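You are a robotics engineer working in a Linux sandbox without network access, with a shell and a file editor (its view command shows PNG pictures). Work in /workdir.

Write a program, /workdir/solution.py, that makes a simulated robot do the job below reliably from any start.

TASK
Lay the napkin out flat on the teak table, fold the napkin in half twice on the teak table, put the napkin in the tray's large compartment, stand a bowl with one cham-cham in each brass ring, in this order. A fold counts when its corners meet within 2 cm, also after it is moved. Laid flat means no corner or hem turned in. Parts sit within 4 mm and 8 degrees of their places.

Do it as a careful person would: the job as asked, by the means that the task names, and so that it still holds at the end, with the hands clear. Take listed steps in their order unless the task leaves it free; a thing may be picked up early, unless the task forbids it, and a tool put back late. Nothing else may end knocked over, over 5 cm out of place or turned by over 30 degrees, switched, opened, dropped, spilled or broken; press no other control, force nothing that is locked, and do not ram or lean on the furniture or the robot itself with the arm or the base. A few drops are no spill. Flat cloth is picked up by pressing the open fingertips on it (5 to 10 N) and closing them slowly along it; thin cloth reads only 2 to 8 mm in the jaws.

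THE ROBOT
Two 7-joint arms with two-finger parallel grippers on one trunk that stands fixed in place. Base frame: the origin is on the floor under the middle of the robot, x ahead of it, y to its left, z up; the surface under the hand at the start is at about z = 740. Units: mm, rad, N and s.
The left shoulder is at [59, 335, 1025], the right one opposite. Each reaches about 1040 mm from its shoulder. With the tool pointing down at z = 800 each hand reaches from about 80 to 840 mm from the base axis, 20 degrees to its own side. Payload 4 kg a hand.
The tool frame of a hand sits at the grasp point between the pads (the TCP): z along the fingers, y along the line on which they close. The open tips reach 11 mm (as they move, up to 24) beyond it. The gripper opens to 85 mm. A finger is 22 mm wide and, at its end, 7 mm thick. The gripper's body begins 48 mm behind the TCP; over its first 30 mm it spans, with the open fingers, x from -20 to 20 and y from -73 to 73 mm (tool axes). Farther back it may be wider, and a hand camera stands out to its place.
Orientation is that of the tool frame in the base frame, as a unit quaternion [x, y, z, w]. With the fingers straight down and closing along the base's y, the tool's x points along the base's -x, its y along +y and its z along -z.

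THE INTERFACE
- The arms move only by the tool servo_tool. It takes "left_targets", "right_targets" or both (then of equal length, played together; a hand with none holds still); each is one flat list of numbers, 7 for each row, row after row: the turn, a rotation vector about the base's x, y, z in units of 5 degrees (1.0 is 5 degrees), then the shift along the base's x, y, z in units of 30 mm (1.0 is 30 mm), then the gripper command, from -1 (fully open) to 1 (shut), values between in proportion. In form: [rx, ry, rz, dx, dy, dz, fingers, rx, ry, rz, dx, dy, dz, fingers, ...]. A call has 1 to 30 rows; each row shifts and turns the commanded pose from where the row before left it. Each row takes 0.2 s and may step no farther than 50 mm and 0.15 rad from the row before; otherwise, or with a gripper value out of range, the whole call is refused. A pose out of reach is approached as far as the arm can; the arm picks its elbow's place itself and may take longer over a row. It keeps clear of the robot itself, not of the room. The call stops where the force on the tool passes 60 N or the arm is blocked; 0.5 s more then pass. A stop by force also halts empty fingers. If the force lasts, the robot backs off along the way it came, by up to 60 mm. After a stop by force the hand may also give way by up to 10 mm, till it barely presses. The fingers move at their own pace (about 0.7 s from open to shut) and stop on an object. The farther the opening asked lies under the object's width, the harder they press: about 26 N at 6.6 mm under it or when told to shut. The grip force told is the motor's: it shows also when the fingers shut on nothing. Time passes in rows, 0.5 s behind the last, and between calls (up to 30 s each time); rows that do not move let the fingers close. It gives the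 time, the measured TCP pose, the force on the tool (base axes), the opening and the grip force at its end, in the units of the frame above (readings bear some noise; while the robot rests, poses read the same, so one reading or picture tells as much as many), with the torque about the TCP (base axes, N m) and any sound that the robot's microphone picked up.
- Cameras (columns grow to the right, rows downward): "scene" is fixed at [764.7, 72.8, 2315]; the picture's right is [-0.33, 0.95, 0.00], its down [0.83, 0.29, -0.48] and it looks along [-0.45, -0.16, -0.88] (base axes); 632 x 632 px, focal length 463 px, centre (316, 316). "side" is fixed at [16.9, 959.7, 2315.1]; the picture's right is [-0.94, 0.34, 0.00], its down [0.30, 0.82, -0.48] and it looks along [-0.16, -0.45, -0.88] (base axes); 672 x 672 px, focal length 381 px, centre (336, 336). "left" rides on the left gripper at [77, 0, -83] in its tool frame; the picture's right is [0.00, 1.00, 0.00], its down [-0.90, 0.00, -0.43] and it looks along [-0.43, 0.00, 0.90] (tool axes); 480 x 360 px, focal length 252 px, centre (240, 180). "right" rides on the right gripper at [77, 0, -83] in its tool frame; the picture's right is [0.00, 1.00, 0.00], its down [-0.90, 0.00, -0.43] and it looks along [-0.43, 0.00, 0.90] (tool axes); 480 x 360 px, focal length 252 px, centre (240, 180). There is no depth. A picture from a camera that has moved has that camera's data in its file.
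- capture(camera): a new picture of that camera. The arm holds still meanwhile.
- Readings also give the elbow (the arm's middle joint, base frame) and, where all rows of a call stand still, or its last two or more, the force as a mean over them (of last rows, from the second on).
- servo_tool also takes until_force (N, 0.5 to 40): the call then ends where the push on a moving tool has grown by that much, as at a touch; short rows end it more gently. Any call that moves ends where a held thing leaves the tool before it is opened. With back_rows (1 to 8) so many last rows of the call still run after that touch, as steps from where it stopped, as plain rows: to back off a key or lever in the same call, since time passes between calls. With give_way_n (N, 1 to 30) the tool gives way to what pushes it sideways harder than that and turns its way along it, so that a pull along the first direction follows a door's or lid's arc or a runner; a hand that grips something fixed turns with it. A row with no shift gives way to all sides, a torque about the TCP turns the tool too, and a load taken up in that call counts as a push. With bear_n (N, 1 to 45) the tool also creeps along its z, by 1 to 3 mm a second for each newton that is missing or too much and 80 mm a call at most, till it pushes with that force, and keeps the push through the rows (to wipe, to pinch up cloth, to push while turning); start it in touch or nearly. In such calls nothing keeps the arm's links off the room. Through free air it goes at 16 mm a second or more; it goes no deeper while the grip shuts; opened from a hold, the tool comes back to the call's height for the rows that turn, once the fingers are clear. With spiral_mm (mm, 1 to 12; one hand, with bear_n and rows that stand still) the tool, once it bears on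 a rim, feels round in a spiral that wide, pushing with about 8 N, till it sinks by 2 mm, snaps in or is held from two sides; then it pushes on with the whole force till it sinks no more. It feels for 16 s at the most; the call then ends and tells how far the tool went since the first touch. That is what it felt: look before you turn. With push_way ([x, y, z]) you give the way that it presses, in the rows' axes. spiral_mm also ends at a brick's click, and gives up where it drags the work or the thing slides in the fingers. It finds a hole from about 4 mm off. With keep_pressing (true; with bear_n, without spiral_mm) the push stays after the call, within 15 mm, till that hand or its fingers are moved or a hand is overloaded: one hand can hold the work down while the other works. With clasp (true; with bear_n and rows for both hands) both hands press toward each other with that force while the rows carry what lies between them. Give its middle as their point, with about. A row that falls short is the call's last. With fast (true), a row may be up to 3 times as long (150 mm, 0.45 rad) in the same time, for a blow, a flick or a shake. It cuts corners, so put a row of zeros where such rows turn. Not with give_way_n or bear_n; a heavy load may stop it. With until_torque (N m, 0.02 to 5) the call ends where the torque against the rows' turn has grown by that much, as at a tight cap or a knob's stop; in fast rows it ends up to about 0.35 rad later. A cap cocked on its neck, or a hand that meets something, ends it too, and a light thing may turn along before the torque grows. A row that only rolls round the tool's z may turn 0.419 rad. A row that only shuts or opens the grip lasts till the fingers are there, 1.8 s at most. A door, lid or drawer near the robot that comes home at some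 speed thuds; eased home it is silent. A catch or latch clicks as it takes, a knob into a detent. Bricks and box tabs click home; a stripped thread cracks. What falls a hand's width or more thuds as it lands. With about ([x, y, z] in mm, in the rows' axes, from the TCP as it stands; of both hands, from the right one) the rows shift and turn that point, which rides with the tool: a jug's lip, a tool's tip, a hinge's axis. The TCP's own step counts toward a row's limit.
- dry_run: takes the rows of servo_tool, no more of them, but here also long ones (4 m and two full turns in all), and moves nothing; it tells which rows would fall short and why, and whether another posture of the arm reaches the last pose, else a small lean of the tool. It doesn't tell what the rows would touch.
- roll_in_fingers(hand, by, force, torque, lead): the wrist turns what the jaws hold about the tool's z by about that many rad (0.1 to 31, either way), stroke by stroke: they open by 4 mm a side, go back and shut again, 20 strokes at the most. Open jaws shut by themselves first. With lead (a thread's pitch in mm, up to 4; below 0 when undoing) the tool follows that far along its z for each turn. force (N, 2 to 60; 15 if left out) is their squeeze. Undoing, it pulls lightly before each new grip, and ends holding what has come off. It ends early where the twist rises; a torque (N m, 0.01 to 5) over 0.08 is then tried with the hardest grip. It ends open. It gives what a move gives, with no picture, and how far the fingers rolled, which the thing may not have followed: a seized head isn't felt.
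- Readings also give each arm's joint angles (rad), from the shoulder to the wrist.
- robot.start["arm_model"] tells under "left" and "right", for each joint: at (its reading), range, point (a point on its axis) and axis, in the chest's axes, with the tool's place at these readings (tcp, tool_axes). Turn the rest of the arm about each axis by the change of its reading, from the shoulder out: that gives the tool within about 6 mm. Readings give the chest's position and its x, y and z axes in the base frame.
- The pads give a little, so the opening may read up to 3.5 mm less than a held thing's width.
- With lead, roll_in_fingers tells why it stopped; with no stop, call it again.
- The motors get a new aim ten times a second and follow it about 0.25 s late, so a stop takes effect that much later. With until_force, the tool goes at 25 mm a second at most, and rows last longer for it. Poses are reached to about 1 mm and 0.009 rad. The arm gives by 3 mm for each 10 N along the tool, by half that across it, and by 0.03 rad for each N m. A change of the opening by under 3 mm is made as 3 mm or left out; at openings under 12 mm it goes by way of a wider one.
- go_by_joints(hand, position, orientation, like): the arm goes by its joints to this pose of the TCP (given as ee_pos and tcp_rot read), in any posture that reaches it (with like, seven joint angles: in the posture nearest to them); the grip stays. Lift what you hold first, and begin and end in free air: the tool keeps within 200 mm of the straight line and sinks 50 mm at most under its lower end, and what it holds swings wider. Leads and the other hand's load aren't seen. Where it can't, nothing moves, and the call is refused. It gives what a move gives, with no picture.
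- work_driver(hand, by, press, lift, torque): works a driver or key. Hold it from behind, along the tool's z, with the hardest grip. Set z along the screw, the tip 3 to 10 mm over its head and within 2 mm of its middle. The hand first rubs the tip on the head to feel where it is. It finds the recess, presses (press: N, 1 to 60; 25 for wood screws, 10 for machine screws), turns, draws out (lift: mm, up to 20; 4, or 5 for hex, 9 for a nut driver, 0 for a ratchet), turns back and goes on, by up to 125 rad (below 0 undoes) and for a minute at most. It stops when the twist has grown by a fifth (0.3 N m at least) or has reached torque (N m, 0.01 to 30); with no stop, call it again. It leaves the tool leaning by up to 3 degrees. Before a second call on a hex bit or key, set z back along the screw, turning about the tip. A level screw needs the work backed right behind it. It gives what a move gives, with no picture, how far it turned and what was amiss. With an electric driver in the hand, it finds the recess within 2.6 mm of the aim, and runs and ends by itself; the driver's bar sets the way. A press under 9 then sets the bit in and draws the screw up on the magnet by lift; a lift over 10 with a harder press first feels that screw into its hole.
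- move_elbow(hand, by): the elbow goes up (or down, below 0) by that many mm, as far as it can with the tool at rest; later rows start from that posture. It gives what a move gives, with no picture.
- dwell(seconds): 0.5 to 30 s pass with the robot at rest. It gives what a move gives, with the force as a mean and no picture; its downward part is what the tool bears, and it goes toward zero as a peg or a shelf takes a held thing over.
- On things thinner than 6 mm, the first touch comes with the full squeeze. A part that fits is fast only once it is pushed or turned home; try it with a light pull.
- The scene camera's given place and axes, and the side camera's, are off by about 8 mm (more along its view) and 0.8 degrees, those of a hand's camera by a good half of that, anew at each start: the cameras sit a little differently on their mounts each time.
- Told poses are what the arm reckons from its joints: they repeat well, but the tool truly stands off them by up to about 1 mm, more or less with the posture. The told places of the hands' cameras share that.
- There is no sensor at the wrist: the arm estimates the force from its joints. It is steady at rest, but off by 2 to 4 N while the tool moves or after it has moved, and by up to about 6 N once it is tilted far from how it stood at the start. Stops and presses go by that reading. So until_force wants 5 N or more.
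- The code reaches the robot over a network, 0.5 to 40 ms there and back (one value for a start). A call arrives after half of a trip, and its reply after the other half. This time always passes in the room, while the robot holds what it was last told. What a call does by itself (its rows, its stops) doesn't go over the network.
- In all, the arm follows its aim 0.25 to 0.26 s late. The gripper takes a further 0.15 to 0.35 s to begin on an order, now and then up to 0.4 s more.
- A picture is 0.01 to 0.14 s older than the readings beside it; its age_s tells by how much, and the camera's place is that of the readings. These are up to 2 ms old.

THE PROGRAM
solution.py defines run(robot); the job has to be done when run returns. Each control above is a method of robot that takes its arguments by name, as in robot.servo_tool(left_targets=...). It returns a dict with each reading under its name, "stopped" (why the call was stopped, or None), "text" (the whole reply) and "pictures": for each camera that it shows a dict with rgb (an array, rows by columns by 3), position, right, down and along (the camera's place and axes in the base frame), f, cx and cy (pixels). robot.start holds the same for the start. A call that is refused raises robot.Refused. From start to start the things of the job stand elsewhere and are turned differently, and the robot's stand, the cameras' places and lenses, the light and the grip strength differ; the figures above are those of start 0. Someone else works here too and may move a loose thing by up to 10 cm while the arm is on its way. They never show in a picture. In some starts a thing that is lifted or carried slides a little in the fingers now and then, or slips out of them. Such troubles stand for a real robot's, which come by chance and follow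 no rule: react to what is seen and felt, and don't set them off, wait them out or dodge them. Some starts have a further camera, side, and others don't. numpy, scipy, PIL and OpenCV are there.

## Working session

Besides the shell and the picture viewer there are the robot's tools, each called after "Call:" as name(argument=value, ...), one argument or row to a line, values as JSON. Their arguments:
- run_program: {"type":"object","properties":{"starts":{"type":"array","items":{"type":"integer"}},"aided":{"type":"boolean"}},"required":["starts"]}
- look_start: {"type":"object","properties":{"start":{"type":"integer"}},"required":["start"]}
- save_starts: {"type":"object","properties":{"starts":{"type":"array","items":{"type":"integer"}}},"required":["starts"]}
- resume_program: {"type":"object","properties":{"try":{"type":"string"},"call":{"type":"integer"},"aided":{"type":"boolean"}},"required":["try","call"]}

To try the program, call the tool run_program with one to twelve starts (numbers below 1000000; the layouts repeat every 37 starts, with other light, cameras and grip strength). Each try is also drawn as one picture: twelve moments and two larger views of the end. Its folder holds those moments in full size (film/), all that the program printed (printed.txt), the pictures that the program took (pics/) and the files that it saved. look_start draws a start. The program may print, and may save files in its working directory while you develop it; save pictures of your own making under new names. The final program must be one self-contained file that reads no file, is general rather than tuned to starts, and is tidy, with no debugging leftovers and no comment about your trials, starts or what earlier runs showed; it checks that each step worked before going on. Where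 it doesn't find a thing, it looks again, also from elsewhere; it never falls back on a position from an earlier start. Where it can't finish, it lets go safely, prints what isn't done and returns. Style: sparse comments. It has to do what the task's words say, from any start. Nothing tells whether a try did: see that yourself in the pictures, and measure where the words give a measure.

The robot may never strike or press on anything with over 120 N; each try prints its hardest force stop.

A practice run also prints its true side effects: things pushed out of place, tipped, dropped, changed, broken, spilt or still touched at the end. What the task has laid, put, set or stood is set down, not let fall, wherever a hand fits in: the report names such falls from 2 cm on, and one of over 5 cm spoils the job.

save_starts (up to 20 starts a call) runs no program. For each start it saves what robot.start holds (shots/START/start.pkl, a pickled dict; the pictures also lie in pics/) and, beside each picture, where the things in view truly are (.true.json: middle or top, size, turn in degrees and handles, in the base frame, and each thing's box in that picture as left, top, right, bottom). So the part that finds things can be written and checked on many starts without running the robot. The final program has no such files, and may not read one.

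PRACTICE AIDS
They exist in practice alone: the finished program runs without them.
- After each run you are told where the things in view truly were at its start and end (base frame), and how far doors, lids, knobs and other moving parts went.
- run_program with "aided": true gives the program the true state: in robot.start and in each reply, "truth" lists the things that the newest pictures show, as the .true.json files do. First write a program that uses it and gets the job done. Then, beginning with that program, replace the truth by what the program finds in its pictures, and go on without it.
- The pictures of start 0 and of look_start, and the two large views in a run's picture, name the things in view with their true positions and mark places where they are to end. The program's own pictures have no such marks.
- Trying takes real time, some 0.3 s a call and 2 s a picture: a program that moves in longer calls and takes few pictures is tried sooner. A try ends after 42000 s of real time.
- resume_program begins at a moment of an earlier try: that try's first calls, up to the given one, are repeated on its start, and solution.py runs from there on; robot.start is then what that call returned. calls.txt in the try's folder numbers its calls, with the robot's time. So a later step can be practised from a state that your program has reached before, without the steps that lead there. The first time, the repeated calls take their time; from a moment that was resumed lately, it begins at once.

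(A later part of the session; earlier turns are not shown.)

```bash
cd /workdir; cat dev/p2.py; cat dev/p3.py
```

```text
# ---------------------------------------------------------------- arms

def pose(xy, z, yaw, width, lean=(0, 0)):
    """Place of the fingertips, turn about the vertical, lean of the fingers toward x and y (degrees), and opening."""
    return np.array([xy[0], xy[1], z, yaw, lean[0], lean[1], width], float)


def changed(p, shift=(0, 0), z=None, width=None):
    return pose(p[:2] + shift, p[2] if z is None else z, p[3], p[6] if width is None else width, p[4:6])


def tool_frame(p):
    turn = Rotation.from_rotvec(np.radians([p[5], -p[4], 0])) * Rotation.from_euler('z', p[3], degrees=True) * DOWN
    beyond = np.sqrt(57 ** 2 - (p[6] / 2 - 6.3) ** 2) - 32.7
    return p[:3] - beyond * turn.apply([0, 0, 1]), turn


def posture(hand, p):
    """Joint angles for a pose with the elbow up, or None where the pose is out of easy reach."""
    tcp, turn = tool_frame(p)
    fingers = turn.apply([0, 0, 1])
    wrist = tcp - WRIST * fingers - SHOULDER[hand]
    span = norm(wrist)
    if not 265 < span < 716:
        return None
    upper = np.arccos(wrist[2] / span) - np.arccos((UPPER_ARM ** 2 + span ** 2 - FOREARM ** 2) / (2 * UPPER_ARM * span))
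    elbow = np.arccos((span ** 2 - UPPER_ARM ** 2 - FOREARM ** 2) / (2 * UPPER_ARM * FOREARM))
    bend = np.arccos(np.clip(np.append(np.sin(upper + elbow) * unit(wrist[:2]), np.cos(upper + elbow)) @ fingers, -1, 1))
    if bend > np.radians(107):
        return None
    swing, roll = SIDE[hand] * np.radians([heading(wrist), p[3] - heading(wrist)])
    return np.array([-swing, upper, 0, elbow, 0, bend, np.pi - roll])


def reaches(hand, p):
    return posture(hand, p) is not None


def leaned(hand, p, along=None, most=66):
    """The pose with the least extra lean that brings it into reach."""
    along = unit(p[:2] - SHOULDER[hand][:2]) if along is None else along
    for lean in sorted(range(-most, most + 1, 2), key=abs):
        tried = pose(p, p[2], p[3], p[6], p[4:6] + lean * along)
        if reaches(hand, tried):
            return tried
    raise Trouble(f'a place is out of the {hand} hand\'s reach')


def yaws(hand, xy, yaw, period):
    """All turns of that kind that the wrist can take at this place."""
    outward = heading(np.asarray(xy[:2]) - SHOULDER[hand][:2])
    return [turn for turn in yaw % period + np.arange(-720, 720, period) if 12 < SIDE[hand] * (turn - outward) < 348]


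def nearest(values, to):
    return min(values, key=lambda value: norm(value - to))


def view(hand, at, distance, yaw):
    """An open hand whose camera has this point in the clear part of its picture, as steeply as the arm allows."""
    outward = unit(at[:2] - SHOULDER[hand][:2])
    for lean in sorted(range(-30, 67, 3), key=abs):
        p = pose((0, 0), 0, yaw, OPEN, lean * outward - 10 * way(yaw))
        tcp, turn = tool_frame(p)
        p[:3] = at - turn.apply(CAMERA_AT + distance * np.array([-0.174, 0, 0.985])) - tcp
        if reaches(hand, p):
            return p
    raise Trouble(f'the {hand} camera cannot get a place into view')


def aside(hand):
    return leaned(hand, pose((300, 620 * SIDE[hand]), 1030, 100 * SIDE[hand], OPEN))


def foremost(p):
    """How far ahead the hand's camera, fingers or wrist come."""
    tcp, turn = tool_frame(p)
    return tcp[0] + max(turn.apply([CAMERA_AT, (0, 45, 0), (0, -45, 0), (0, 0, -150), (0, 0, -WRIST)])[:, 0] + (32, 20, 20, 55, 55))


def gap_between(first, second):
    """Room between two upright hands, each taken as discs for its wrist, camera and knuckles."""
    radii = np.array([54, 42, 25, 25])
    discs = [p[:2] + np.array([(0, 0), -77 * way(p[3]), 38 * way(p[3] + 90), 38 * way(p[3] - 90)]) for p in (first, second)]
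    return (np.linalg.norm(discs[0][:, None] - discs[1], axis=-1) - radii - radii[:, None]).min()


class Arms:
    """Both arms, moved through poses. A leg maps hands to poses; it may also give a step (mm) and a least count of rows."""

    def __init__(self, robot):
        self.robot, self.reading = robot, dict(robot.start)
        self.offsets = {hand: mount_offset(robot.start['pictures'][hand]) for hand in HANDS}
        self.pose = {hand: self.measured(hand, OPEN) for hand in HANDS}
        self.drift, self.wall = {}, np.inf

    def measured(self, hand, width):
        turn, tcp = Rotation.from_quat(self.reading[hand + '_tcp_rot']), np.array(self.reading[hand + '_ee_pos'])
        fingers = turn.apply([0, 0, 1])
        p = pose((0, 0), 0, 0, width, np.degrees(np.arccos(np.clip(-fingers[2], -1, 1))) * unit(fingers[:2]))
        origin, unturned = tool_frame(p)
        yaw = np.degrees((turn * unturned.inv()).as_rotvec() @ -fingers)
        rough = heading(tcp - WRIST * fingers - SHOULDER[hand])
        rough += SIDE[hand] * (180 - np.degrees(self.reading[hand + '_joint angles'][6]))
        p[:4] = *(tcp - origin), yaw + 360 * round((rough - yaw) / 360)
        return p

    def width(self, hand):
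        return self.reading[hand + '_grip_width']

    def force(self, hand):
        return np.array(self.reading[hand + '_ft_force'])

    def look(self, hand, past_fingers=False):
        return Shot(self.robot.capture(camera=hand)['pictures'][hand], self.offsets[hand], past_fingers)

    def move(self, *legs, rest=0):
        hands = [hand for hand in HANDS if any(hand in leg for leg in legs)]
        path = [{hand: self.pose[hand] for hand in hands}]
        for leg in legs:
            start = path[-1]
            change = {hand: leg.get(hand, start[hand]) - start[hand] for hand in hands}
            shift = max(norm(tool_frame(start[hand] + change[hand])[0] - tool_frame(start[hand])[0]) for hand in hands)
            turn = max(abs(change[hand][3]) + norm(change[hand][4:6]) for hand in hands)
            count = int(np.ceil(max(leg.get('rows', 1), shift / leg.get('step', 43), turn / 8.4)))
            path += [{hand: start[hand] + change[hand] * (k + 1) / count for hand in hands} for k in range(count)]
        if any(foremost(p) > max(self.wall, foremost(path[0][hand])) for poses in path for hand, p in poses.items()):
            raise Trouble('a hand would come too near the wall')
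        path += path[-1:] * rest
        for first in range(0, len(path) - 1, 30):
            self.play(path[first:first + 31])
        self.drift.update({hand: 0.7 * (self.reading[hand + '_ee_pos'] - tool_frame(p)[0]).clip(-5, 5)
                           for hand, p in path[-1].items() if rest and p[2] > CLOTH + 20})

    def play(self, path):
        rows = {}
        for hand in path[0]:
            frames = [tool_frame(poses[hand]) for poses in path]
            frames[0] = frames[0][0] + self.drift.pop(hand, 0), frames[0][1]
            rows[hand + '_targets'] = [
                float(value) for (here, turn), (there, new_turn), poses in zip(frames, frames[1:], path[1:])
                for value in (*(new_turn * turn.inv()).as_rotvec(degrees=True) / 5, *(there - here) / 30,
                              np.clip(1 - 2 * poses[hand][6] / OPEN, -1, 1))]
        self.follow(path[-1], self.robot.servo_tool, **rows)

    def follow(self, targets, control, **arguments):
        try:
            self.reading.update(control(**arguments))
        except self.robot.Refused as refusal:
            raise Trouble(f'a move was refused: {refusal}') from None
        short = any(norm(tool_frame(p)[0] - self.reading[hand + '_ee_pos']) > 12 for hand, p in targets.items())
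        if short or self.reading['stopped'] or 'out of reach' in self.reading['text']:
            self.pose.update({hand: self.measured(hand, p[6]) for hand, p in targets.items()})
            raise Trouble(self.reading['stopped'] or 'a hand fell short')
        self.pose.update(targets)

    def route(self, start, targets):
        """Legs along straight lines, leaning where the way leaves easy reach."""
        count = 1 + int(max(norm(p[:3] - start[hand][:3]) for hand, p in targets.items()) / 130)
        return [{hand: leaned(hand, start[hand] + (p - start[hand]) * (k + 1) / count) for hand, p in targets.items()}
                for k in range(count)]

    def travel(self, targets):
        """Takes empty hands over all that is on the table. A hand with no target steps aside."""
        targets = {hand: targets.get(hand, aside(hand)) for hand in HANDS}

        def high(poses):
            return {hand: leaned(hand, changed(p, z=max(p[2], CLEAR))) for hand, p in poses.items()}

        if min(p[2] for p in self.pose.values()) < CLEAR - 1:
            self.move(high(self.pose))
        above = high(targets)
        try:
            self.move(*self.route(self.pose, above), rest=1)
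            astray = [hand for hand in HANDS if abs(self.reading[hand + '_joint angles'][2]) > 1.5]
        except Trouble:
            astray = sorted(HANDS, key=lambda hand: SIDE[hand] * (self.pose[hand][1] - above[hand][1]))
        for hand in astray:
            tcp, turn = tool_frame(above[hand])
            self.drift.pop(hand, None)
            self.follow({hand: above[hand]}, self.robot.go_by_joints, hand=hand, position=tcp.tolist(),
                        orientation=turn.as_quat().tolist(), like=posture(hand, above[hand]).tolist())
        if astray or min(p[2] for p in targets.values()) < CLEAR:
            self.move(targets, rest=2)


# ---------------------------------------------------------------- the table

class Scene:
    """What was last seen on the teak table."""

    def __init__(self, arms):
        self.arms = arms
        self.table = self.tray = self.plate = self.napkin = None
        self.bowls, self.shots, self.serving = [], [], False

    def look_pair(self, centre, spread, distance):
        self.arms.travel({hand: view(hand, np.array([centre[0], centre[1] + spread * side, TABLE]), distance, 90 * side)
                          for hand, side in SIDE.items()})
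        return [self.arms.look(hand) for hand in HANDS]

    def look_at(self, hand, at, distance, yaw=None):
        """A plan of the level of this point, from a camera above it."""
        if yaw is None:
            yaw = nearest(yaws(hand, at, self.arms.pose[hand][3], 10), self.arms.pose[hand][3])
        self.arms.travel({hand: view(hand, at, distance, yaw)})
        return Plan([self.arms.look(hand)], at[2], at, 0.5 * distance, distance / 300)

    def look_wide(self, centre):
        self.shots += self.look_pair((np.clip(centre[0] - 60, 450, 640), np.clip(centre[1], -280, 330)), 300, 500)

    def find_top(self):
        """Looks down from above the table's middle, as far as that is known, until the middle stays where it is."""
        first = [Shot(self.arms.robot.start['pictures'][hand], self.arms.offsets[hand]) for hand in HANDS]
        aim = None
        for blind in ((600, 0), (600, -250), (600, 300), (450, 0)):
            self.table = find_table(Plan(self.shots + first, TABLE, (600, 0), (500, 900), 4))
            centre = blind if self.table is None else self.table.mean(0)
            if aim is not None and norm(np.subtract(centre, aim)) < 90:
                return
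            aim = centre
            self.look_wide(aim)
        if self.table is None:
            raise Trouble('the teak table cannot be found')

    def survey(self):
        self.shots = []
        for shift in ((0, 0), (-120, 50), (120, -50)):
            if self.table is None:
                self.find_top()
            else:
                self.look_wide(self.table.mean(0) + shift)
            self.arms.wall = self.table[1, 0] + 5
            near = self.table.mean(0) - (70, 0) + shift if self.napkin is None or any(shift) else self.napkin
            self.shots += self.look_pair(near, 95, 340)
            missing = self.take_stock()
            if not missing:
                return
        raise Trouble(f'{missing} cannot be found')

    def take_stock(self):
        """Finds the things in the survey's shots; tells what is missing."""
        area = self.table.mean(0), (self.table[1] - self.table[0]) / 2 + 30, 1.5
        plan = Plan(self.shots, TRAY_RIM, *area)
        tray, plates = find_tray(plan, inside(self.table, plan.xy, 20)), find_dishes(plan, PLATE_RADIUS, inside(self.table, plan.xy, 30))
        if tray is None or not plates:
            return 'the tray' if plates else 'the plate'
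        self.tray, self.plate = tray, plates[0]
        plan = Plan(self.shots, TABLE + BOWL_HEIGHT, *area)
        bowls = find_dishes(plan, BOWL_RADIUS, inside(self.table, plan.xy, 15) & ~plan.within(self.plate, 90))
        bowls = [bowl for bowl in bowls if self.serving or not inside(tray, bowl)]
        if len(bowls) < 2:
            return 'a bowl'
        self.bowls = bowls[:2]
        plan = Plan(self.shots, CLOTH, *area)
        try:
            self.napkin = Cloth(plan, self.off_dishes(plan)).centre
        except Trouble:
            return 'the napkin'

    def dishes(self):
        return [(self.plate, PLATE_RADIUS)] + [(bowl, BOWL_RADIUS) for bowl in self.bowls]

    def off_dishes(self, plan):
        return np.all([inside(self.table, plan.xy, -20)] + [~plan.within(c, radius + 6) for c, radius in self.dishes()], 0)

    def disturbed(self, shots, cloth):
        """Whether a dish or the tray shows where there was none."""
        for z, radius, known in ((PLATE_RIM, PLATE_RADIUS, [self.plate]), (TABLE + BOWL_HEIGHT, BOWL_RADIUS, self.bowls)):
            plan = Plan(shots, z, self.napkin, 300, 1.5)
            allowed = inside(self.table, plan.xy, 20) & ~inside(self.tray, plan.xy) & (cloth.plan.at(cloth.mask, plan.xy) < 0.5)
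            found = find_dishes(plan, radius, allowed & (radius == PLATE_RADIUS or ~plan.within(self.plate, 90)))
            if any(norm(nearest(known, centre) - centre) > 25 for centre in found):
                return True
        return (plan.teal & inside(self.table, plan.xy) & ~inside(self.tray, plan.xy, -25)).sum() * plan.scale ** 2 > 1500

    def look_at_napkin(self, shots=None):
        for distance in (340, 340, 440, 520, 340):
            if distance > 500:
                self.survey()
            shots = shots or self.look_pair(self.napkin, 0.28 * distance, distance)
            with contextlib.suppress(Trouble):
                plan = Plan(shots, CLOTH, self.napkin, 260, 1.0)
                cloth = Cloth(plan, self.off_dishes(plan))
                self.napkin = cloth.centre
                if cloth.whole:
                    if self.disturbed(shots, cloth):
                        self.survey()
                    return cloth
            shots = None
        raise Trouble('the napkin cannot be seen whole')

    def floor(self, xy):
        if inside(self.tray, xy):
            return TRAY_FLOOR
        return PLATE_FLOOR if norm(xy - self.plate) < PLATE_RADIUS - 10 else TABLE

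    def free(self, xy, margin):
        """Whether a place is this far from the table's edges, the dishes and the tray's walls."""
        low, high = self.tray
        compartment = np.array([(high[0] - TRAY_SIZE[1], low[1]), high])
        return (inside(self.table, xy, margin) and all(norm(xy - centre) > radius + margin for centre, radius in self.dishes())
                and (not inside(self.tray, xy, -margin) or inside(compartment, xy, margin + 6)))

    def free_spot(self, bowl, hands, near, leftmost=-np.inf):
        """The free place nearest to a point where these hands can stand and take this bowl."""
        spots = np.mgrid[tuple(slice(low + 65, high - 65, 10) for low, high in self.table.T)].reshape(2, -1).T
        good = ~inside(self.tray, spots, -70) & (spots[:, 1] > leftmost)
        others = [dish for dish in self.dishes() if norm(dish[0] - bowl) > 30]
        for centre, radius in others + ([] if inside(self.tray, self.napkin) else [(self.napkin, 130)]):
            good &= np.linalg.norm(spots - centre, axis=1) > radius + BOWL_RADIUS + 25
        for hand in hands:
            good &= abs(np.linalg.norm(spots - SHOULDER[hand][:2], axis=1) - 485) < 205
        if not good.any():
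            raise Trouble('there is no free place for a bowl')
        return nearest(spots[good], near)


def inside(box, xy, margin=0):
    return ((xy > box[0] + margin) & (xy < box[1] - margin)).all(-1)


def nearer_hand(xy):
    return 'left' if xy[1] > 0 else 'right'


# ---------------------------------------------------------------- bowls and sweets

class Server:
    """Moves the dishes and the cham-chams."""

    def __init__(self, scene):
        self.scene, self.arms = scene, scene.arms
        self.rings, self.taken_from = [], {}

    def find_bowl(self, hand, index, yaw=None):
        """Looks into a bowl and notes its place; tells how many cham-chams it holds."""
        bowls = self.scene.bowls
        for distance in (210, 380, 210):
            rim = self.scene.floor(bowls[index]) + BOWL_HEIGHT
            plan = self.scene.look_at(hand, np.append(bowls[index], rim), distance, yaw)
            found = find_dishes(plan, BOWL_RADIUS, ~plan.within(bowls[1 - index], 50) & ~plan.within(self.scene.plate, 70))
            if found:
                moved, bowls[index] = norm(found[0] - bowls[index]), found[0]
                if moved < 25 and distance < 300:
                    plan = Plan(plan.shots, rim - 14, found[0], 60, 0.8)
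                    return len(find_sweets(plan, plan.within(found[0], 19)))
        raise Trouble('a bowl is not where it was')

    def find_loose_sweet(self):
        """The hand for a cham-cham that is in no bowl, its centre and its heading."""
        scene = self.scene

        def loose(plan):
            allowed = [inside(scene.table, plan.xy)] + [~plan.within(bowl, BOWL_RADIUS + 8) for bowl in scene.bowls]
            return find_sweets(plan, np.all(allowed, 0))

        def places():
            yield scene.plate
            scene.survey()
            plan = Plan(scene.shots, TABLE + 12, scene.table.mean(0), (scene.table[1] - scene.table[0]) / 2, 1.5)
            yield from (centre for centre, _ in loose(plan))
            yield from (scene.plate, *scene.bowls, (scene.plate + np.mean(scene.bowls, 0)) / 2)

        for place in places():
            hand = nearer_hand(place + (0, 100))
            for distance in (270, 190, 190):
                found = loose(scene.look_at(hand, np.append(place, scene.floor(place) + SWEET_HEIGHT / 2), distance))
                if not found:
                    break
                centre, along = min(found, key=lambda sweet: norm(sweet[0] - place))
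                if distance < 200 and norm(centre - place) < 15:
                    return hand, centre, along
                place = centre
        raise Trouble('no loose cham-cham can be found')

    def take(self, hand, grip, squeezed, thickness):
        """Comes down round a thing, grips it and lifts it just clear of the dishes."""
        arms = self.arms
        above = leaned(hand, changed(grip, z=TABLE + 65))
        arms.move({hand: above}, {hand: changed(grip, z=grip[2] + 22), 'step': 22}, {hand: grip, 'step': 11})
        self.taken_from[hand] = grip
        arms.move({hand: changed(grip, width=squeezed), 'rows': 3}, rest=2)
        if abs(arms.width(hand) - thickness) > 4:
            raise Trouble('the grip missed')
        lift = TABLE + CARRY - self.scene.floor(grip[:2])
        arms.move({hand: changed(grip, z=grip[2] + lift, width=squeezed), 'step': 14})

    def carry(self, hand, to):
        arms = self.arms
        thickness = arms.width(hand)
        arms.move(*(dict(leg, step=32) for leg in arms.route(arms.pose, {hand: to})), rest=2)
        if arms.width(hand) < thickness - 2:
            raise Trouble('a thing has slipped out')

    def set_down(self, hand, at):
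        held = self.arms.pose[hand][6]
        self.arms.move({hand: changed(at, z=at[2] + 7, width=held), 'step': 14},
                       {hand: changed(at, width=held), 'step': 4}, rest=2)
        self.taken_from.pop(hand, None)
        self.arms.move({hand: at, 'rows': 3}, {}, {hand: changed(at, z=at[2] + 30), 'step': 15})

    def put_back(self):
        """Returns whatever a hand still holds to where it came from."""
        for hand, grip in list(self.taken_from.items()):
            del self.taken_from[hand]
            held = self.arms.pose[hand]
            if self.arms.width(hand) > held[6] + 1.5:
                height = grip[2] + TABLE + CARRY - self.scene.floor(grip[:2])
                self.arms.move({hand: changed(held, z=height), 'step': 14})
                self.carry(hand, changed(grip, z=height, width=held[6]))
                self.set_down(hand, grip)

    def fill(self, index):
        """Sees to it that a bowl holds a cham-cham."""
        scene, arms = self.scene, self.arms
        if self.find_bowl(nearer_hand(scene.bowls[index]), index):
            return
        hand, centre, along = self.find_loose_sweet()
        bowl = scene.bowls[index]
        yaw = nearest(yaws(hand, centre, along, 180), arms.pose[hand][3])
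        grip = leaned(hand, pose(centre, scene.floor(centre) + 5, yaw, 40), most=16)
        arms.travel({hand: changed(grip, z=CLEAR)})
        self.take(hand, grip, SWEET_WIDTH - 3, SWEET_WIDTH)
        yaw = nearest(yaws(hand, bowl, yaw, 10), yaw)
        self.carry(hand, leaned(hand, changed(arms.pose[hand], bowl + 45 * way(yaw) - centre) + (0, 0, 0, yaw - grip[3], 0, 0, 0)))
        plan = Plan([arms.look(hand)], scene.floor(bowl) + BOWL_HEIGHT, bowl, 90, 0.8)
        found = find_dishes(plan, BOWL_RADIUS, plan.within(bowl, 40))
        if not found:
            raise Trouble('a bowl is not where it was')
        scene.bowls[index] = found[0]
        down = leaned(hand, pose(found[0], scene.floor(bowl) + 9.5, yaw, 34), most=16)
        self.carry(hand, changed(down, z=arms.pose[hand][2], width=arms.pose[hand][6]))
        self.set_down(hand, down)
        if not self.find_bowl(hand, index):
            raise Trouble('the cham-cham is not in the bowl')

    def bowl_grips(self, hand, index, goal):
        """Poses for taking a bowl and for standing it at the goal, leaning alike so that it stays level."""
        scene = self.scene
        others = [dish for k, dish in enumerate(scene.dishes()) if k != index + 1]

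        def options(place, lean):
            for yaw in yaws(hand, place, 0, 15):
                grip = pose(place, scene.floor(place) + 15, yaw, OPEN, lean * way(yaw))
                fingers = [place + side * 46 * way(yaw + 90) for side in (1, -1)]
                free = all(norm(finger - centre) > radius + 13 for finger in fingers for centre, radius in others)
                across = not inside(scene.tray, place) or abs(way(yaw)[0]) > 0.6
                if free and across and reaches(hand, grip) and reaches(hand, changed(grip, z=grip[2] + CARRY)):
                    yield grip

        for lean in sorted(range(-15, 16, 3), key=abs):
            pairs = list(itertools.product(options(scene.bowls[index], lean), options(goal, lean)))
            if pairs:
                return min(pairs, key=lambda pair: abs(pair[0][3] - pair[1][3]) + 0.3 * abs(pair[1][3] - 160 * SIDE[hand]))

    def held_at(self, hand):
        """How far the rim of the held bowl lies ahead of the fingertips, or None where it does not show."""
        p = self.arms.pose[hand]
        plan = Plan([self.arms.look(hand, past_fingers=True)], TABLE + CARRY + BOWL_HEIGHT, p, 60, 0.5)
        seen = plan.peaks(plan.ovals(BOWL_RADIUS, BOWL_RADIUS)[0] * plan.within(p[:2], 16), 0.3, 50)
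        return (seen[0] - p[:2]) @ way(p[3]) if seen else None

    def move_bowl(self, hand, index, goal, ring=None):
        scene, arms = self.scene, self.arms
        grips = self.bowl_grips(hand, index, goal)
        if grips:
            sweets = self.find_bowl(hand, index, grips[0][3])
            grips = self.bowl_grips(hand, index, goal)
        if not grips:
            raise Trouble('a bowl cannot be gripped')
        grip, down = grips
        arms.travel({hand: changed(grip, z=CLEAR)})
        self.take(hand, grip, 68, 2 * BOWL_RADIUS)
        held, before = changed(down, z=arms.pose[hand][2], width=68), self.held_at(hand)
        if ring is not None:
            self.carry(hand, leaned(hand, changed(held, 50 * way(held[3]))))
            found = find_rings(Plan([arms.look(hand)], RING_TOP, goal, 85, 0.5))
            if not found or norm(nearest(found, goal) - goal) > 30:
                raise Trouble('a ring is not where it was')
            goal = self.rings[ring] = nearest(found, goal)
        self.carry(hand, changed(held, goal - held[:2]))
        after = self.held_at(hand)
        slide = 0 if after is None else after - np.clip(before or 0, -5, 5)
        self.set_down(hand, changed(down, goal - slide * way(held[3]) - down[:2]))
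        scene.bowls[index] = goal
        if self.find_bowl(hand, index, down[3]) < sweets:
            raise Trouble('a cham-cham has left its bowl')

    def find_places(self):
        """Notes the rings; one that a bowl hides is taken to be where it was, unless the tray has moved."""
        scene = self.scene
        middle = np.array([scene.tray[0, 0] + 55, scene.tray[:, 1].mean(), RING_TOP])
        hand = nearer_hand(middle)
        for yaw in (90, 270, 180):
            self.arms.travel({hand: view(hand, middle, 300, yaw * SIDE[hand])})
            rings = find_rings(Plan([self.arms.look(hand)], RING_TOP, middle, (110, 130), 0.6))
            for bowl in scene.bowls:
                if inside(scene.tray, bowl) and all(norm(bowl - ring) > 50 for ring in rings):
                    rings.append(nearest([ring for ring in self.rings if norm(ring - bowl) < 25] or [bowl], bowl))
            if len(rings) == 2:
                self.rings = sorted(rings, key=lambda ring: ring[1])
                return
        raise Trouble('the rings cannot be found')

    def stand(self, index, ring):
        """Takes a bowl to a ring, by way of the table where no hand reaches both, until it sits in its middle."""
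        scene = self.scene
        for _ in range(4):
            bowl, goal = scene.bowls[index], self.rings[ring]
            hands = [hand for hand in (nearer_hand(goal), OTHER[nearer_hand(goal)]) if self.bowl_grips(hand, index, goal)]
            if not hands:
                self.move_bowl(nearer_hand(bowl), index, scene.free_spot(bowl, HANDS, (bowl + goal) / 2))
                continue
            self.move_bowl(hands[0], index, goal, ring)
            if norm(scene.bowls[index] - self.rings[ring]) < 3.2:
                return
        raise Trouble('a bowl does not sit in its ring')

    def serve(self):
        scene = self.scene
        scene.survey()
        for index in (0, 1):
            self.fill(index)
        self.find_places()
        scene.serving = True
        order = min(((0, 1), (1, 0)), key=lambda order: sum(
            np.sqrt(norm(scene.bowls[index] - ring)) for index, ring in zip(order, self.rings)))
        for ring, index in enumerate(order):
            if norm(scene.bowls[index] - self.rings[ring]) > 3.2:
                self.stand(index, ring)
        for ring, index in enumerate(order):
            sweets = self.find_bowl(nearer_hand(self.rings[ring]), index)
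            if sweets != 1 or norm(scene.bowls[index] - self.rings[ring]) > 6:
                raise Trouble('a ring is not served')

    def push_plate(self, by):
        """Slides the plate to the left with shut fingers."""
        hand = 'left'
        plan = self.scene.look_at(hand, np.append(self.scene.plate, PLATE_RIM), 300, 180)
        found = find_dishes(plan, PLATE_RADIUS)
        if not found or norm(found[0] - self.scene.plate) > 15:
            raise Trouble('the plate is not where it was')
        start = leaned(hand, pose(found[0] - (0, PLATE_RADIUS + 17), TABLE + 7, 180, 0))
        end = leaned(hand, changed(start, (0, by + 9)))
        self.arms.travel({hand: changed(start, z=CLEAR)})
        self.arms.move({hand: changed(start, z=TABLE + 35)}, {hand: start, 'step': 14}, {hand: end, 'step': 5}, {},
                       {hand: changed(end, (0, -8)), 'step': 8})
        self.scene.plate = found[0] + (0, by)
```

```bash
cd /workdir; sed -n 1,420p dev/p4.py
```

```text
# ---------------------------------------------------------------- the napkin

def raised(poses, by, width=None, **pace):
    return dict({hand: changed(p, z=p[2] + by, width=width) for hand, p in poses.items()}, **pace)


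def lowest(p):
    """The pose, raised so that the lowest edge of the fingertips is at its height."""
    tilt = abs(tool_frame(p)[1].as_matrix()[2, :2])
    return changed(p, z=p[2] + tilt @ (FINGER / 2, p[6] / 2 + 7))


def upright(hand, p):
    """The pose, leaning further only so that neither fingertip rises above the other."""
    return lowest(leaned(hand, p, way(p[3]), 2 * max(0, int(20 - norm(p[4:6]) / 2))))


def first_possible(plan, options):
    for option in options[:-1]:
        with contextlib.suppress(Trouble):
            return plan(*option)
    return plan(*options[-1])


class Hold:
    """The hands that hold the napkin, moved as one."""

    def __init__(self, grips):
        self.centre = np.mean([p[:2] for p in grips.values()], 0)
        self.grips = {hand: changed(p, -self.centre) for hand, p in grips.items()}

    def but(self, wider=0.0, turn=0.0, splay=0.0, lean=(0, 0)):
        """The same hold, with the hands farther apart, turned, leaning toward their own sides, or leaning alike."""
        spin = np.array([way(turn), way(turn + 90)])
        return Hold({hand: pose((p[:2] + wider * unit(p[:2])) @ spin, 0, p[3] + turn, 0, p[4:6] @ spin - (0, SIDE[hand] * splay) + lean)
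                     for hand, p in self.grips.items()})

    def at(self, xy, height, width=0, step=30):
        leg = {'step': step}
        for hand, p in self.grips.items():
            p = changed(p, xy, CLOTH + height, width)
            p[3] = nearest(yaws(hand, p, p[3], 5), p[3])
            leg[hand] = lowest(leaned(hand, p))
            if height < 10:
                with contextlib.suppress(Trouble):
                    leg[hand] = upright(hand, p)
        return leg

    def laying(self, end, ahead, hanging, brush, low):
        """Legs that brush the hanging edge along the table, so that it trails, and lay the rest after it."""
        curve = ((0.85, hanging - 20), (0.62, 0.72 * hanging), (0.42, 0.54 * hanging), (0.26, 0.33 * hanging), (0.15, 0.15 * hanging))
        return [self.at(end - (0.85 * hanging + 15 + brush) * ahead, hanging + 14),
                *(self.at(end - (left * hanging + 15) * ahead, height, step=22) for left, height in curve),
                self.at(end - 15 * ahead, low, step=14), self.at(end, low, step=9)]

    def tipping(self, end, ahead):
        """Legs that let a crease go and tip it over."""
        return [dict(self.at(end + 12 * ahead, 13, 24), rows=2), {}, {}, self.at(end + 43 * ahead, 14, 24, step=12),
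                self.at(end + 43 * ahead, 60, 24)]

    def creasing(self, end, ahead):
        """Legs that press a tipped crease down."""
        return [self.at(end + 6 * ahead, 40), {}, {}, self.at(end + 6 * ahead, 20, step=10), self.at(end + 16 * ahead, 1, step=6),
                {'rows': 4}, self.at(end + 16 * ahead, 50, step=20)]

    def ploughing(self, pin, ahead, clearances, opening=OPEN):
        """Poses in which one fingertip stays on a spot while the other moves ahead, a little above the cloth."""
        widths = np.linspace(14, opening, int(opening / 4.7) - 2)
        leans = np.degrees(np.arcsin(np.interp(widths, (14, 45, OPEN), clearances) / (widths + 7)))
        legs = [self.but(lean=lean * ahead).at(pin + width / 2 * ahead, 2, width) for width, lean in zip(widths, leans)]
        return [{hand: leg[hand] for hand in self.grips} for leg in legs]

    def releasing(self, end, ahead, drag):
        """Legs that set the pinches down, draw the corners out of them, and slide on until the cloth behind is smooth."""
        wide = self.but(wider=26)
        return [self.at(end, -1.5, step=7), {}, *(self.but(wider=width / 2).at(end, -1.5, width) for width in range(7, 43, 7)), {}, {},
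                wide.at(end, -1.5, 42, step=4), wide.at(end + drag * ahead, -1.5, 42, step=8), {}, wide.at(end + drag * ahead, 60, 42)]


def by_corners(half, hands=HANDS):
    return Hold({hand: pose((0, half * SIDE[hand]), 0, 180 * SIDE[hand], 0) for hand in hands})


class Folder:
    """Spreads, folds and stows the napkin."""

    def __init__(self, scene, server):
        self.scene, self.arms, self.server = scene, scene.arms, server
        self.pushed, self.pulls, self.straight, self.misses, self.eared = 0.0, 0, 0, 0, 0
        self.folded, self.axes = False, np.eye(2)

    @property
    def front(self):
        """Where the near hem of the flat napkin is to lie."""
        return max(self.scene.table[0, 0] + 35, min(300, self.scene.table[1, 0] - 470))

    def room(self, centre, radius):
        """How wide a lane a dish leaves for the napkin beside the tray."""
        beside = self.front - 40 - radius < centre[0] < self.front + NAPKIN + 60 + radius
        return centre[1] - radius - self.scene.tray[1, 1] if beside else np.inf

    @property
    def lane(self):
        return self.scene.tray[1, 1] + min(LANE + 25, *(self.room(*dish) for dish in self.scene.dishes())) / 2

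    @property
    def middle(self):
        return np.array([self.front + NAPKIN / 2, self.lane])

    @property
    def compartment(self):
        low, high = self.scene.tray
        return np.array([high[0] - (high[1] - low[1]) / 2, (low[1] + high[1]) / 2])

    @property
    def rim(self):
        """The middle of the large compartment's rim on the lane's side."""
        return np.array([self.compartment[0], self.scene.tray[1, 1]])

    def clear_lane(self):
        """Tells whether anything had to be moved."""
        scene, moved = self.scene, False
        for index, bowl in enumerate(scene.bowls):
            if self.room(bowl, BOWL_RADIUS) < LANE - 12:
                hand = nearer_hand(bowl + (0, 200))
                spot = scene.free_spot(bowl, [hand], bowl, scene.tray[1, 1] + LANE + 15 + BOWL_RADIUS)
                self.server.move_bowl(hand, index, spot)
                moved = True
        by = min(LANE - self.room(scene.plate, PLATE_RADIUS), 40 - self.pushed)
        if by > 12:
            self.server.push_plate(by)
            self.pushed, moved = self.pushed + by, True
        return moved

    def grip(self, hand, spot, yaw, width, lean=(0, 0)):
        """A pose with both fingertips on the cloth, clear of the dishes and the tray's walls."""
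        tips = [spot + side * (width / 2 + 4) * way(yaw + 90) for side in (1, -1)]
        if not all(self.scene.free(tip, 11) for tip in tips) or not any(abs(turn - yaw) < 1 for turn in yaws(hand, spot, yaw, 360)):
            raise Trouble('the fingers have no room')
        p = pose(spot, CLOTH + self.scene.floor(spot) - TABLE, yaw, width, lean)
        return upright(hand, p) if width else lowest(leaned(hand, p, most=30))

    def hover(self, grips, splay=0):
        self.arms.travel({hand: leaned(hand, changed(grip, z=CLEAR) - (0, 0, 0, 0, 0, SIDE[hand] * splay, 0)) for hand, grip in grips.items()})

    def below(self, hand, grip):
        return Plan([self.arms.look(hand, past_fingers=True)], CLOTH, grip, 120, 0.5)

    def centred(self, hand, grip):
        """The grip, shifted so that the stripe below the hand runs midway between the fingers."""
        return changed(grip, self.below(hand, grip).stripe(grip[:2], way(grip[3] + 90)) - grip[:2])

    def inset(self, hand, grip, *insets):
        """The grip, shifted so that it lies by these vectors inside the edges that its own camera sees."""
        plan = self.below(hand, grip)
        return changed(grip, sum(plan.edge(grip[:2] - inset, unit(inset)) + inset - grip[:2] for inset in insets))

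    def press(self, grips, force):
        """Sets the fingertips on the cloth; gives the poses at which they bear with this force."""
        arms = self.arms
        pressed = {hand: changed(grip, z=grip[2] - 0.33 * force) for hand, grip in grips.items()}
        arms.move(raised(pressed, 28), rest=2)
        unloaded = {hand: arms.force(hand)[2] for hand in grips}
        arms.move(raised(pressed, 6, step=12), pressed, rest=2)
        for hand in grips:
            missing = force - (arms.force(hand)[2] - unloaded[hand])
            pressed[hand] = changed(pressed[hand], z=pressed[hand][2] - np.clip(0.3 * missing, -4, 2) * (abs(missing) > 2))
        return pressed

    def pinch(self, grips, still=None, least=1.0, slant=0):
        """Presses the open fingertips on the cloth and closes them along it. Still tells on which side a tip stays put."""
        arms, pressed = self.arms, self.press(grips, PRESS)
        opening = max(grip[6] for grip in grips.values())
        legs = [{hand: changed(p, done * opening / 2 * still[hand] if still else 0, width=(1 - done) * opening)
                 for hand, p in pressed.items()} for done in np.linspace(0, 1, int(opening / 6.5) + 1)]
        arms.move(*legs, rest=2)
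        for eased in (0, 1, 2):
            if max(arms.width(hand) for hand in grips) > 3.2:
                arms.move(raised(legs[-1], eased), rest=2)
        lifts = [{hand: changed(p, by * slant, p[2] + by) for hand, p in legs[-1].items()} for by in (8, 25)]
        with contextlib.suppress(Trouble):
            arms.move(dict(lifts[0], step=9), rest=1)
        self.check_hold(grips, least)
        arms.move(dict(lifts[1], step=10))

    def check_hold(self, hands, least=1.0):
        if min(map(self.arms.width, hands)) < least:
            raise Trouble('the fingers do not hold the cloth')

    def hems(self, cloth):
        """Pairs of tips for the two hands, those most like the ends of the near hem first. With each goes 1, or -1 for a far hem."""
        pairs = []
        for (first, second), near in itertools.product(itertools.permutations(cloth.corners, 2), (1, -1)):
            chord, arc = first.place - second.place, near * (second.index - first.index) % len(cloth.outline)
            if 110 < norm(chord) < NAPKIN + 25 and chord[1] > 0.2 * norm(chord) and arc < 0.55 * len(cloth.outline):
                cost = abs(arc - NAPKIN) / 150 + 0.8 * (1 - unit(chord)[1]) + 0.001 * (first.place + second.place)[0] - 0.25 * near
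                pairs.append((cost - first.likeness - second.likeness, {'left': first, 'right': second}, near))
        return [pair[1:] for pair in sorted(pairs, key=lambda pair: pair[0])]

    def corner_grip(self, hand, tip, yaw, near=1):
        """A pinch that closes along the hem from this tip toward the other hand."""
        side = heading(tip.inward) + 45 * SIDE[hand] * near
        spot = tip.place + 14 * way(side) + FIRST_STRIPE * way(side - 90 * SIDE[hand] * near)
        return self.grip(hand, spot + np.clip(0.4 * (70 - tip.angle), 0, 14) * tip.inward, yaw, PINCH)

    def corner_grips(self, tips, near=1):
        """Pinches for two tips, or None where the hands cannot make them."""
        square = heading(tips['left'].place - tips['right'].place) - 90
        askew = {hand: wrapped(heading(near * tip.inward) + 45 * SIDE[hand] * near - square) for hand, tip in tips.items()}
        for most in (40, 25):
            with contextlib.suppress(Trouble):
                grips = {hand: self.corner_grip(hand, tip, square + np.clip(askew[hand], -most, most) + 180 * SIDE[hand], near)
                         for hand, tip in tips.items()}
                if (max(map(abs, askew.values())) < most + 20 and gap_between(*grips.values()) > 30
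                        and max(map(foremost, grips.values())) < self.arms.wall):
                    return grips

    def pinch_corners(self, grips):
        self.hover(grips)
        self.pinch(grips, {hand: way(grip[3] + 90 * SIDE[hand]) for hand, grip in grips.items()})

    def pulling(self, tips):
        """Where shut fingers start and end that slide two tips apart, or None where the hands cannot do it."""
        scene, starts, ends = self.scene, {}, {}
        along = unit(unit(tips['left'].place - tips['right'].place) + (0, 0.5))
        half = (NAPKIN / 2 - 12) * along
        middle = (tips['left'].place + tips['right'].place) / 2 + 12 * left_of(along)
        middle = np.array([np.clip(middle[0], scene.table[0, 0] + 40 + abs(half[0]), self.front + 220),
                           np.clip(middle[1], self.lane - 145 + half[1], self.lane + 145 - half[1])])
        with contextlib.suppress(Trouble):
            for hand, tip in tips.items():
                spots = [tip.place + depth * tip.inward for depth in (14, 24, 34, 44)]
                spot = next((spot for spot in spots if scene.free(spot, 16)), spots[0])
                turn = wrapped(heading(along) - 90 - 45 * SIDE[hand] - heading(tip.inward))
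                end = middle + SIDE[hand] * half + spot - spots[0]
                yaw = nearest(yaws(hand, end, heading(tip.inward) + turn + 90, 180), 210 * SIDE[hand])
                starts[hand] = self.grip(hand, spot, nearest(yaws(hand, spot, yaw - turn, 5), yaw - turn), 0)
                ends[hand] = self.grip(hand, end, yaw, 0)
            if gap_between(*starts.values()) > 8:
                return starts, ends

    def pull_apart(self, starts, ends):
        self.hover(starts)
        pressed = self.press(starts, 6)
        ends = {hand: changed(ends[hand], z=ends[hand][2] + pressed[hand][2] - starts[hand][2]) for hand in HANDS}
        self.arms.move(pressed, dict(ends, step=9), {}, raised(ends, 30, step=15))

    def stretch(self, half, xy, height):
        """Takes the hands apart until the cloth between them is just taut."""
        pulls = []
        while half < NAPKIN / 2 - 8:
            half += 4
            self.arms.move(by_corners(half).at(xy, height))
            self.check_hold(HANDS)
            pulls.append((self.arms.force('right')[1] - self.arms.force('left')[1]) / 2)
            tension = pulls[-1] - min(2.2, np.median(pulls[:-1] or [2.2]))
            if tension > 2.3:
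                return by_corners(half + (0.6 - tension) / 1.2)
        return by_corners(half)

    def spreading(self, hold, turn, ahead, brush):
        """Legs that turn the hanging napkin and lay it out with its held hem leading."""
        end = self.middle + (NAPKIN / 2 - 34) * ahead
        start = end - (0.85 * HANGING + 15 + brush) * ahead
        if not max(self.scene.table[0, 0] + 15, 200) < start[0] < self.arms.wall - 120:
            raise Trouble('there is no room to spread the napkin')
        turned = [hold.but(turn=done * turn, splay=done * 14 * bool(turn)) for done in (0.33, 0.67, 1)]
        legs = [hold.at(self.middle + (k + 1) / 3 * (start - self.middle), NAPKIN + 10, step=22) for k, hold in enumerate(turned)]
        return [*legs, {'rows': 3}, *turned[-1].laying(end, ahead, HANGING, brush, 4), *turned[-1].releasing(end, ahead, 20)]

    def scraping(self, hold, hand):
        """Legs that draw the corner below this hand out over the tray's rim, which catches it where it is turned under."""
        rim = self.scene.tray[1] - (156 + 22 * SIDE[hand], 0)
        turned = [hold.but(turn=-90 * done, splay=14 * done) for done in (0.33, 0.67, 1)]
        swing = [hold.at(self.middle + (k + 1) / 3 * (rim - (0, 115) - self.middle), NAPKIN + 10, step=22) for k, hold in enumerate(turned)]
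        stroke = [turned[-1].at(rim + (0, ahead), HANGING - lower, step=20) for ahead, lower in ((-115, -14), (-40, 20), (50, 70), (200, 70))]
        return [*swing, *stroke, *(hold.at(self.middle, NAPKIN + 10, step=22) for hold in (*turned[::-1], hold))]

    def spread(self, grips, turn, near=1, tucked=None):
        """Hangs the napkin up by two tips and lays it out. Turned, it lies with a side hem toward the robot."""
        self.pinch_corners(grips)
        left, right = (self.arms.pose[hand][:2] for hand in HANDS)
        half, self.scene.napkin = np.clip(norm(left - right) / 2 - 6, 72, 93), self.middle
        self.arms.move(by_corners(half).at((0.35 * (left + right)[0] + 0.3 * self.middle[0], self.lane), 150),
                       by_corners(half).at(self.middle, NAPKIN + 20, step=36))
        hold = self.stretch(half, self.middle, NAPKIN + 20)
        if tucked:
            with contextlib.suppress(Trouble):
                self.arms.move(*self.scraping(hold, tucked))
        ways = [(hold, side, -near * way(side), brush) for side in (turn, -turn) for brush in (170, 130, 90, 60)
                if brush <= {0: 170, -90: 130, 90: 90}[near * side]]
        self.arms.move(*first_possible(self.spreading, ways))

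    def open_ear(self, fold, ahead, depth):
        pin, opening = fold - (depth + 24) * ahead, min(OPEN, 2 * depth + 32)
        while opening > 36 and not self.scene.free(pin + (opening + 4) * ahead, 12):
            opening -= 3
        hand = min(HANDS, key=lambda hand: norm(fold - SHOULDER[hand][:2]))
        hold = Hold({hand: pose((0, 0), 0, nearest(yaws(hand, pin, heading(ahead) + 90, 180), 180 * SIDE[hand]), 0)})
        poses = hold.ploughing(pin, ahead, (1.5, 2, 3), opening)
        self.hover(poses[0])
        self.plough(poses)

    def turn_over(self, grips, near):
        """Lays the napkin on its other face, where the corners that were turned under can be stroked open."""
        self.spread(grips, 0, -near)
        for _ in range(2):
            cloth = self.scene.look_at_napkin()
            ears = [(fold, out) for fold, out in cloth.ears() if near * (fold - cloth.centre)[0] < 0]
            if not ears:
                return
            for fold, out in ears:
                self.open_ear(fold, unit(unit(out) + 0.8 * unit(fold - cloth.centre)), norm(out))

    def toss(self, cloth):
        """Takes the napkin by its best tip and draws it out, so that it lies in a new way."""
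        options = []
        for tip, hand in itertools.product(cloth.corners, HANDS):
            for yaw in yaws(hand, tip.place, heading(tip.inward) + 225 * SIDE[hand], 360):
                with contextlib.suppress(Trouble):
                    options.append((abs(abs(yaw) - 180) / 900 - tip.likeness - tip.pattern, {hand: self.corner_grip(hand, tip, yaw)}))
        options = [grips for _, grips in sorted(options, key=lambda option: option[0])]
        for hand, yaw in itertools.product(HANDS, (180, 90)):
            with contextlib.suppress(Trouble):
                options.append({hand: self.grip(hand, cloth.centre, yaw * SIDE[hand], PINCH)})
        if not options:
            raise Trouble('the napkin offers no place to pinch')
        grips = options[self.misses % len(options)]
        self.pinch_corners(grips)
        self.draw_out(*grips)

    def draw_out(self, hand):
        """Drags the napkin aslant by one tip, so that a hem from it trails toward the other hand."""
        hold, ahead = by_corners(0, [hand]), way(180 - 38 * SIDE[hand])
        end = np.array([self.front + 40, self.lane + 105 * SIDE[hand]])
        self.scene.napkin = self.middle + (50, 0)
        self.arms.move({OTHER[hand]: aside(OTHER[hand]), hand: leaned(hand, changed(self.arms.pose[hand], z=CLOTH + 250))})
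        self.arms.move(*first_possible(hold.laying, [(end, ahead, hanging, 60, 4) for hanging in (330, 250, 170)]), *hold.releasing(end, ahead, 10))

    def let_go(self):
        """Lays down cloth that is still held up."""
        arms = self.arms
        hands = [hand for hand, p in arms.pose.items() if p[6] < 1 and arms.width(hand) > 0.6 and p[2] > CLOTH + 40]
        if len(hands) == 1:
            self.draw_out(*hands)
        elif hands:
            self.scene.napkin = self.middle
            hold = Hold(arms.pose)
            arms.move(hold.at(self.middle + (80, 0), arms.pose['left'][2] - CLOTH), hold.at(self.middle - (100, 0), 14))

    def open_up(self, cloth):
        """Takes one step toward a flat napkin. A hem hangs straight below a true corner, and the next hang is by that hem."""
        stacked = self.folded and cloth.area < 0.33 * NAPKIN ** 2 and cloth.length() < 270
        for tips, near in self.hems(cloth)[self.misses:6] if self.misses < 3 and not stacked else ():
            grips, pull = self.corner_grips(tips, near), near > 0 and self.pulling(tips)
            chord = norm(tips['left'].place - tips['right'].place)
            heaped = cloth.area < 0.5 * NAPKIN ** 2 and chord < 280 and not self.folded
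            if pull and self.pulls < (heaped if grips else 2 - self.folded):
                self.pulls += 1
                return self.pull_apart(*pull)
            if grips:
                clean = all(tip.clean for tip in tips.values()) or chord > 296 and min(tip.square for tip in tips.values()) > 0.65
                clean &= near > 0
                ears = cloth.ears() if near > 0 and cloth.area > 0.93 * NAPKIN ** 2 else []
                if ears and all(tip.open for tip in tips.values()):
                    self.pulls, self.eared = 0, self.eared + 1
                    if self.eared % 2:
                        return self.spread(grips, 0, near, nearer_hand(ears[0][0] - cloth.centre))
                    return self.turn_over(grips, near)
                self.pulls, self.straight = 0, self.straight + 1 if clean and self.straight < 2 else 0
                return self.spread(grips, 0 if self.straight else 90 * SIDE[max(HANDS, key=lambda hand: tips[hand].likeness)], near)
        self.pulls = 0
        self.toss(cloth)

    def attempt(self, step, cloth):
        """Takes a step, recovers if need be, and looks at what came of it."""
        try:
            step(cloth)
            self.misses = 0
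        except Trouble as trouble:
            self.misses += 1
            recover(self, trouble)
        return self.scene.look_at_napkin()

    def lay_flat(self):
        self.scene.survey()
        cloth = self.scene.look_at_napkin(None if self.clear_lane() else self.scene.shots[-2:])
        for _ in range(16):
            off = cloth.centre - self.middle
            if cloth.lies_flat() and off[0] < 50 and abs(off[1]) < 40 and abs(cloth.skew()) < 20 and self.misses < 3:
                return cloth
            cloth = self.attempt(self.open_up, cloth)
            if self.clear_lane():
                cloth = self.scene.look_at_napkin()
        raise Trouble('the napkin does not lie flat')

    def fold_first(self, cloth):
        """Lifts the napkin by its middle and lays the halves down together, so that the upper one stands out at the near end."""
        near_right, far_right, far_left, near_left = cloth.quadrangle()
        along, far = unit(far_right + far_left - near_right - near_left), nearer_hand(cloth.centre)
        spots = {OTHER[far]: (near_right + near_left) / 2 + 15 * along, far: (far_right + far_left) / 2 - 15 * along}
        grips = {hand: self.grip(hand, spot, heading(along) + 180 * SIDE[hand], PINCH) for hand, spot in spots.items()}
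        self.hover(grips, splay=10)
        grips = {hand: self.centred(hand, grip) for hand, grip in grips.items()}
        hold, ahead = Hold(grips), way(-90 if cloth.shear() < 0 else 90)
        end = np.array([max(self.front, 320) + NAPKIN / 2, self.rim[1] + 164]) + 86 * ahead
        splay = np.clip(max(abs(end[1]), abs(hold.centre[1])) / 20 - 2, 6, 13)
        lift = hold.but(splay=splay + 6).at(hold.centre, HALF_HANGING + 28, step=20)
        hold = hold.but(turn=-heading(along), splay=splay, lean=-(splay + 7) * ahead)
        start, *legs = hold.laying(end - 4 * ahead, ahead, HALF_HANGING, 95, 3)
        self.pinch(grips)
        self.folded, self.scene.napkin, self.axes = True, end - 60 * ahead, np.array([-ahead, way(0)])
        self.arms.move(lift, dict(raised({hand: start[hand] for hand in HANDS}, 14), step=20), {'rows': 4}, start, *legs)
        self.arms.move(hold.at(end, 12, step=6), *hold.tipping(end, ahead))
        self.arms.move(*hold.creasing(end, ahead))

    PLOUGHS = (-34, 8, 2, (1.5, 2.5, 11)), (-12, 8, 2, (2, 5, 8)), (10, 2, -2, (4, 5, 5))
```

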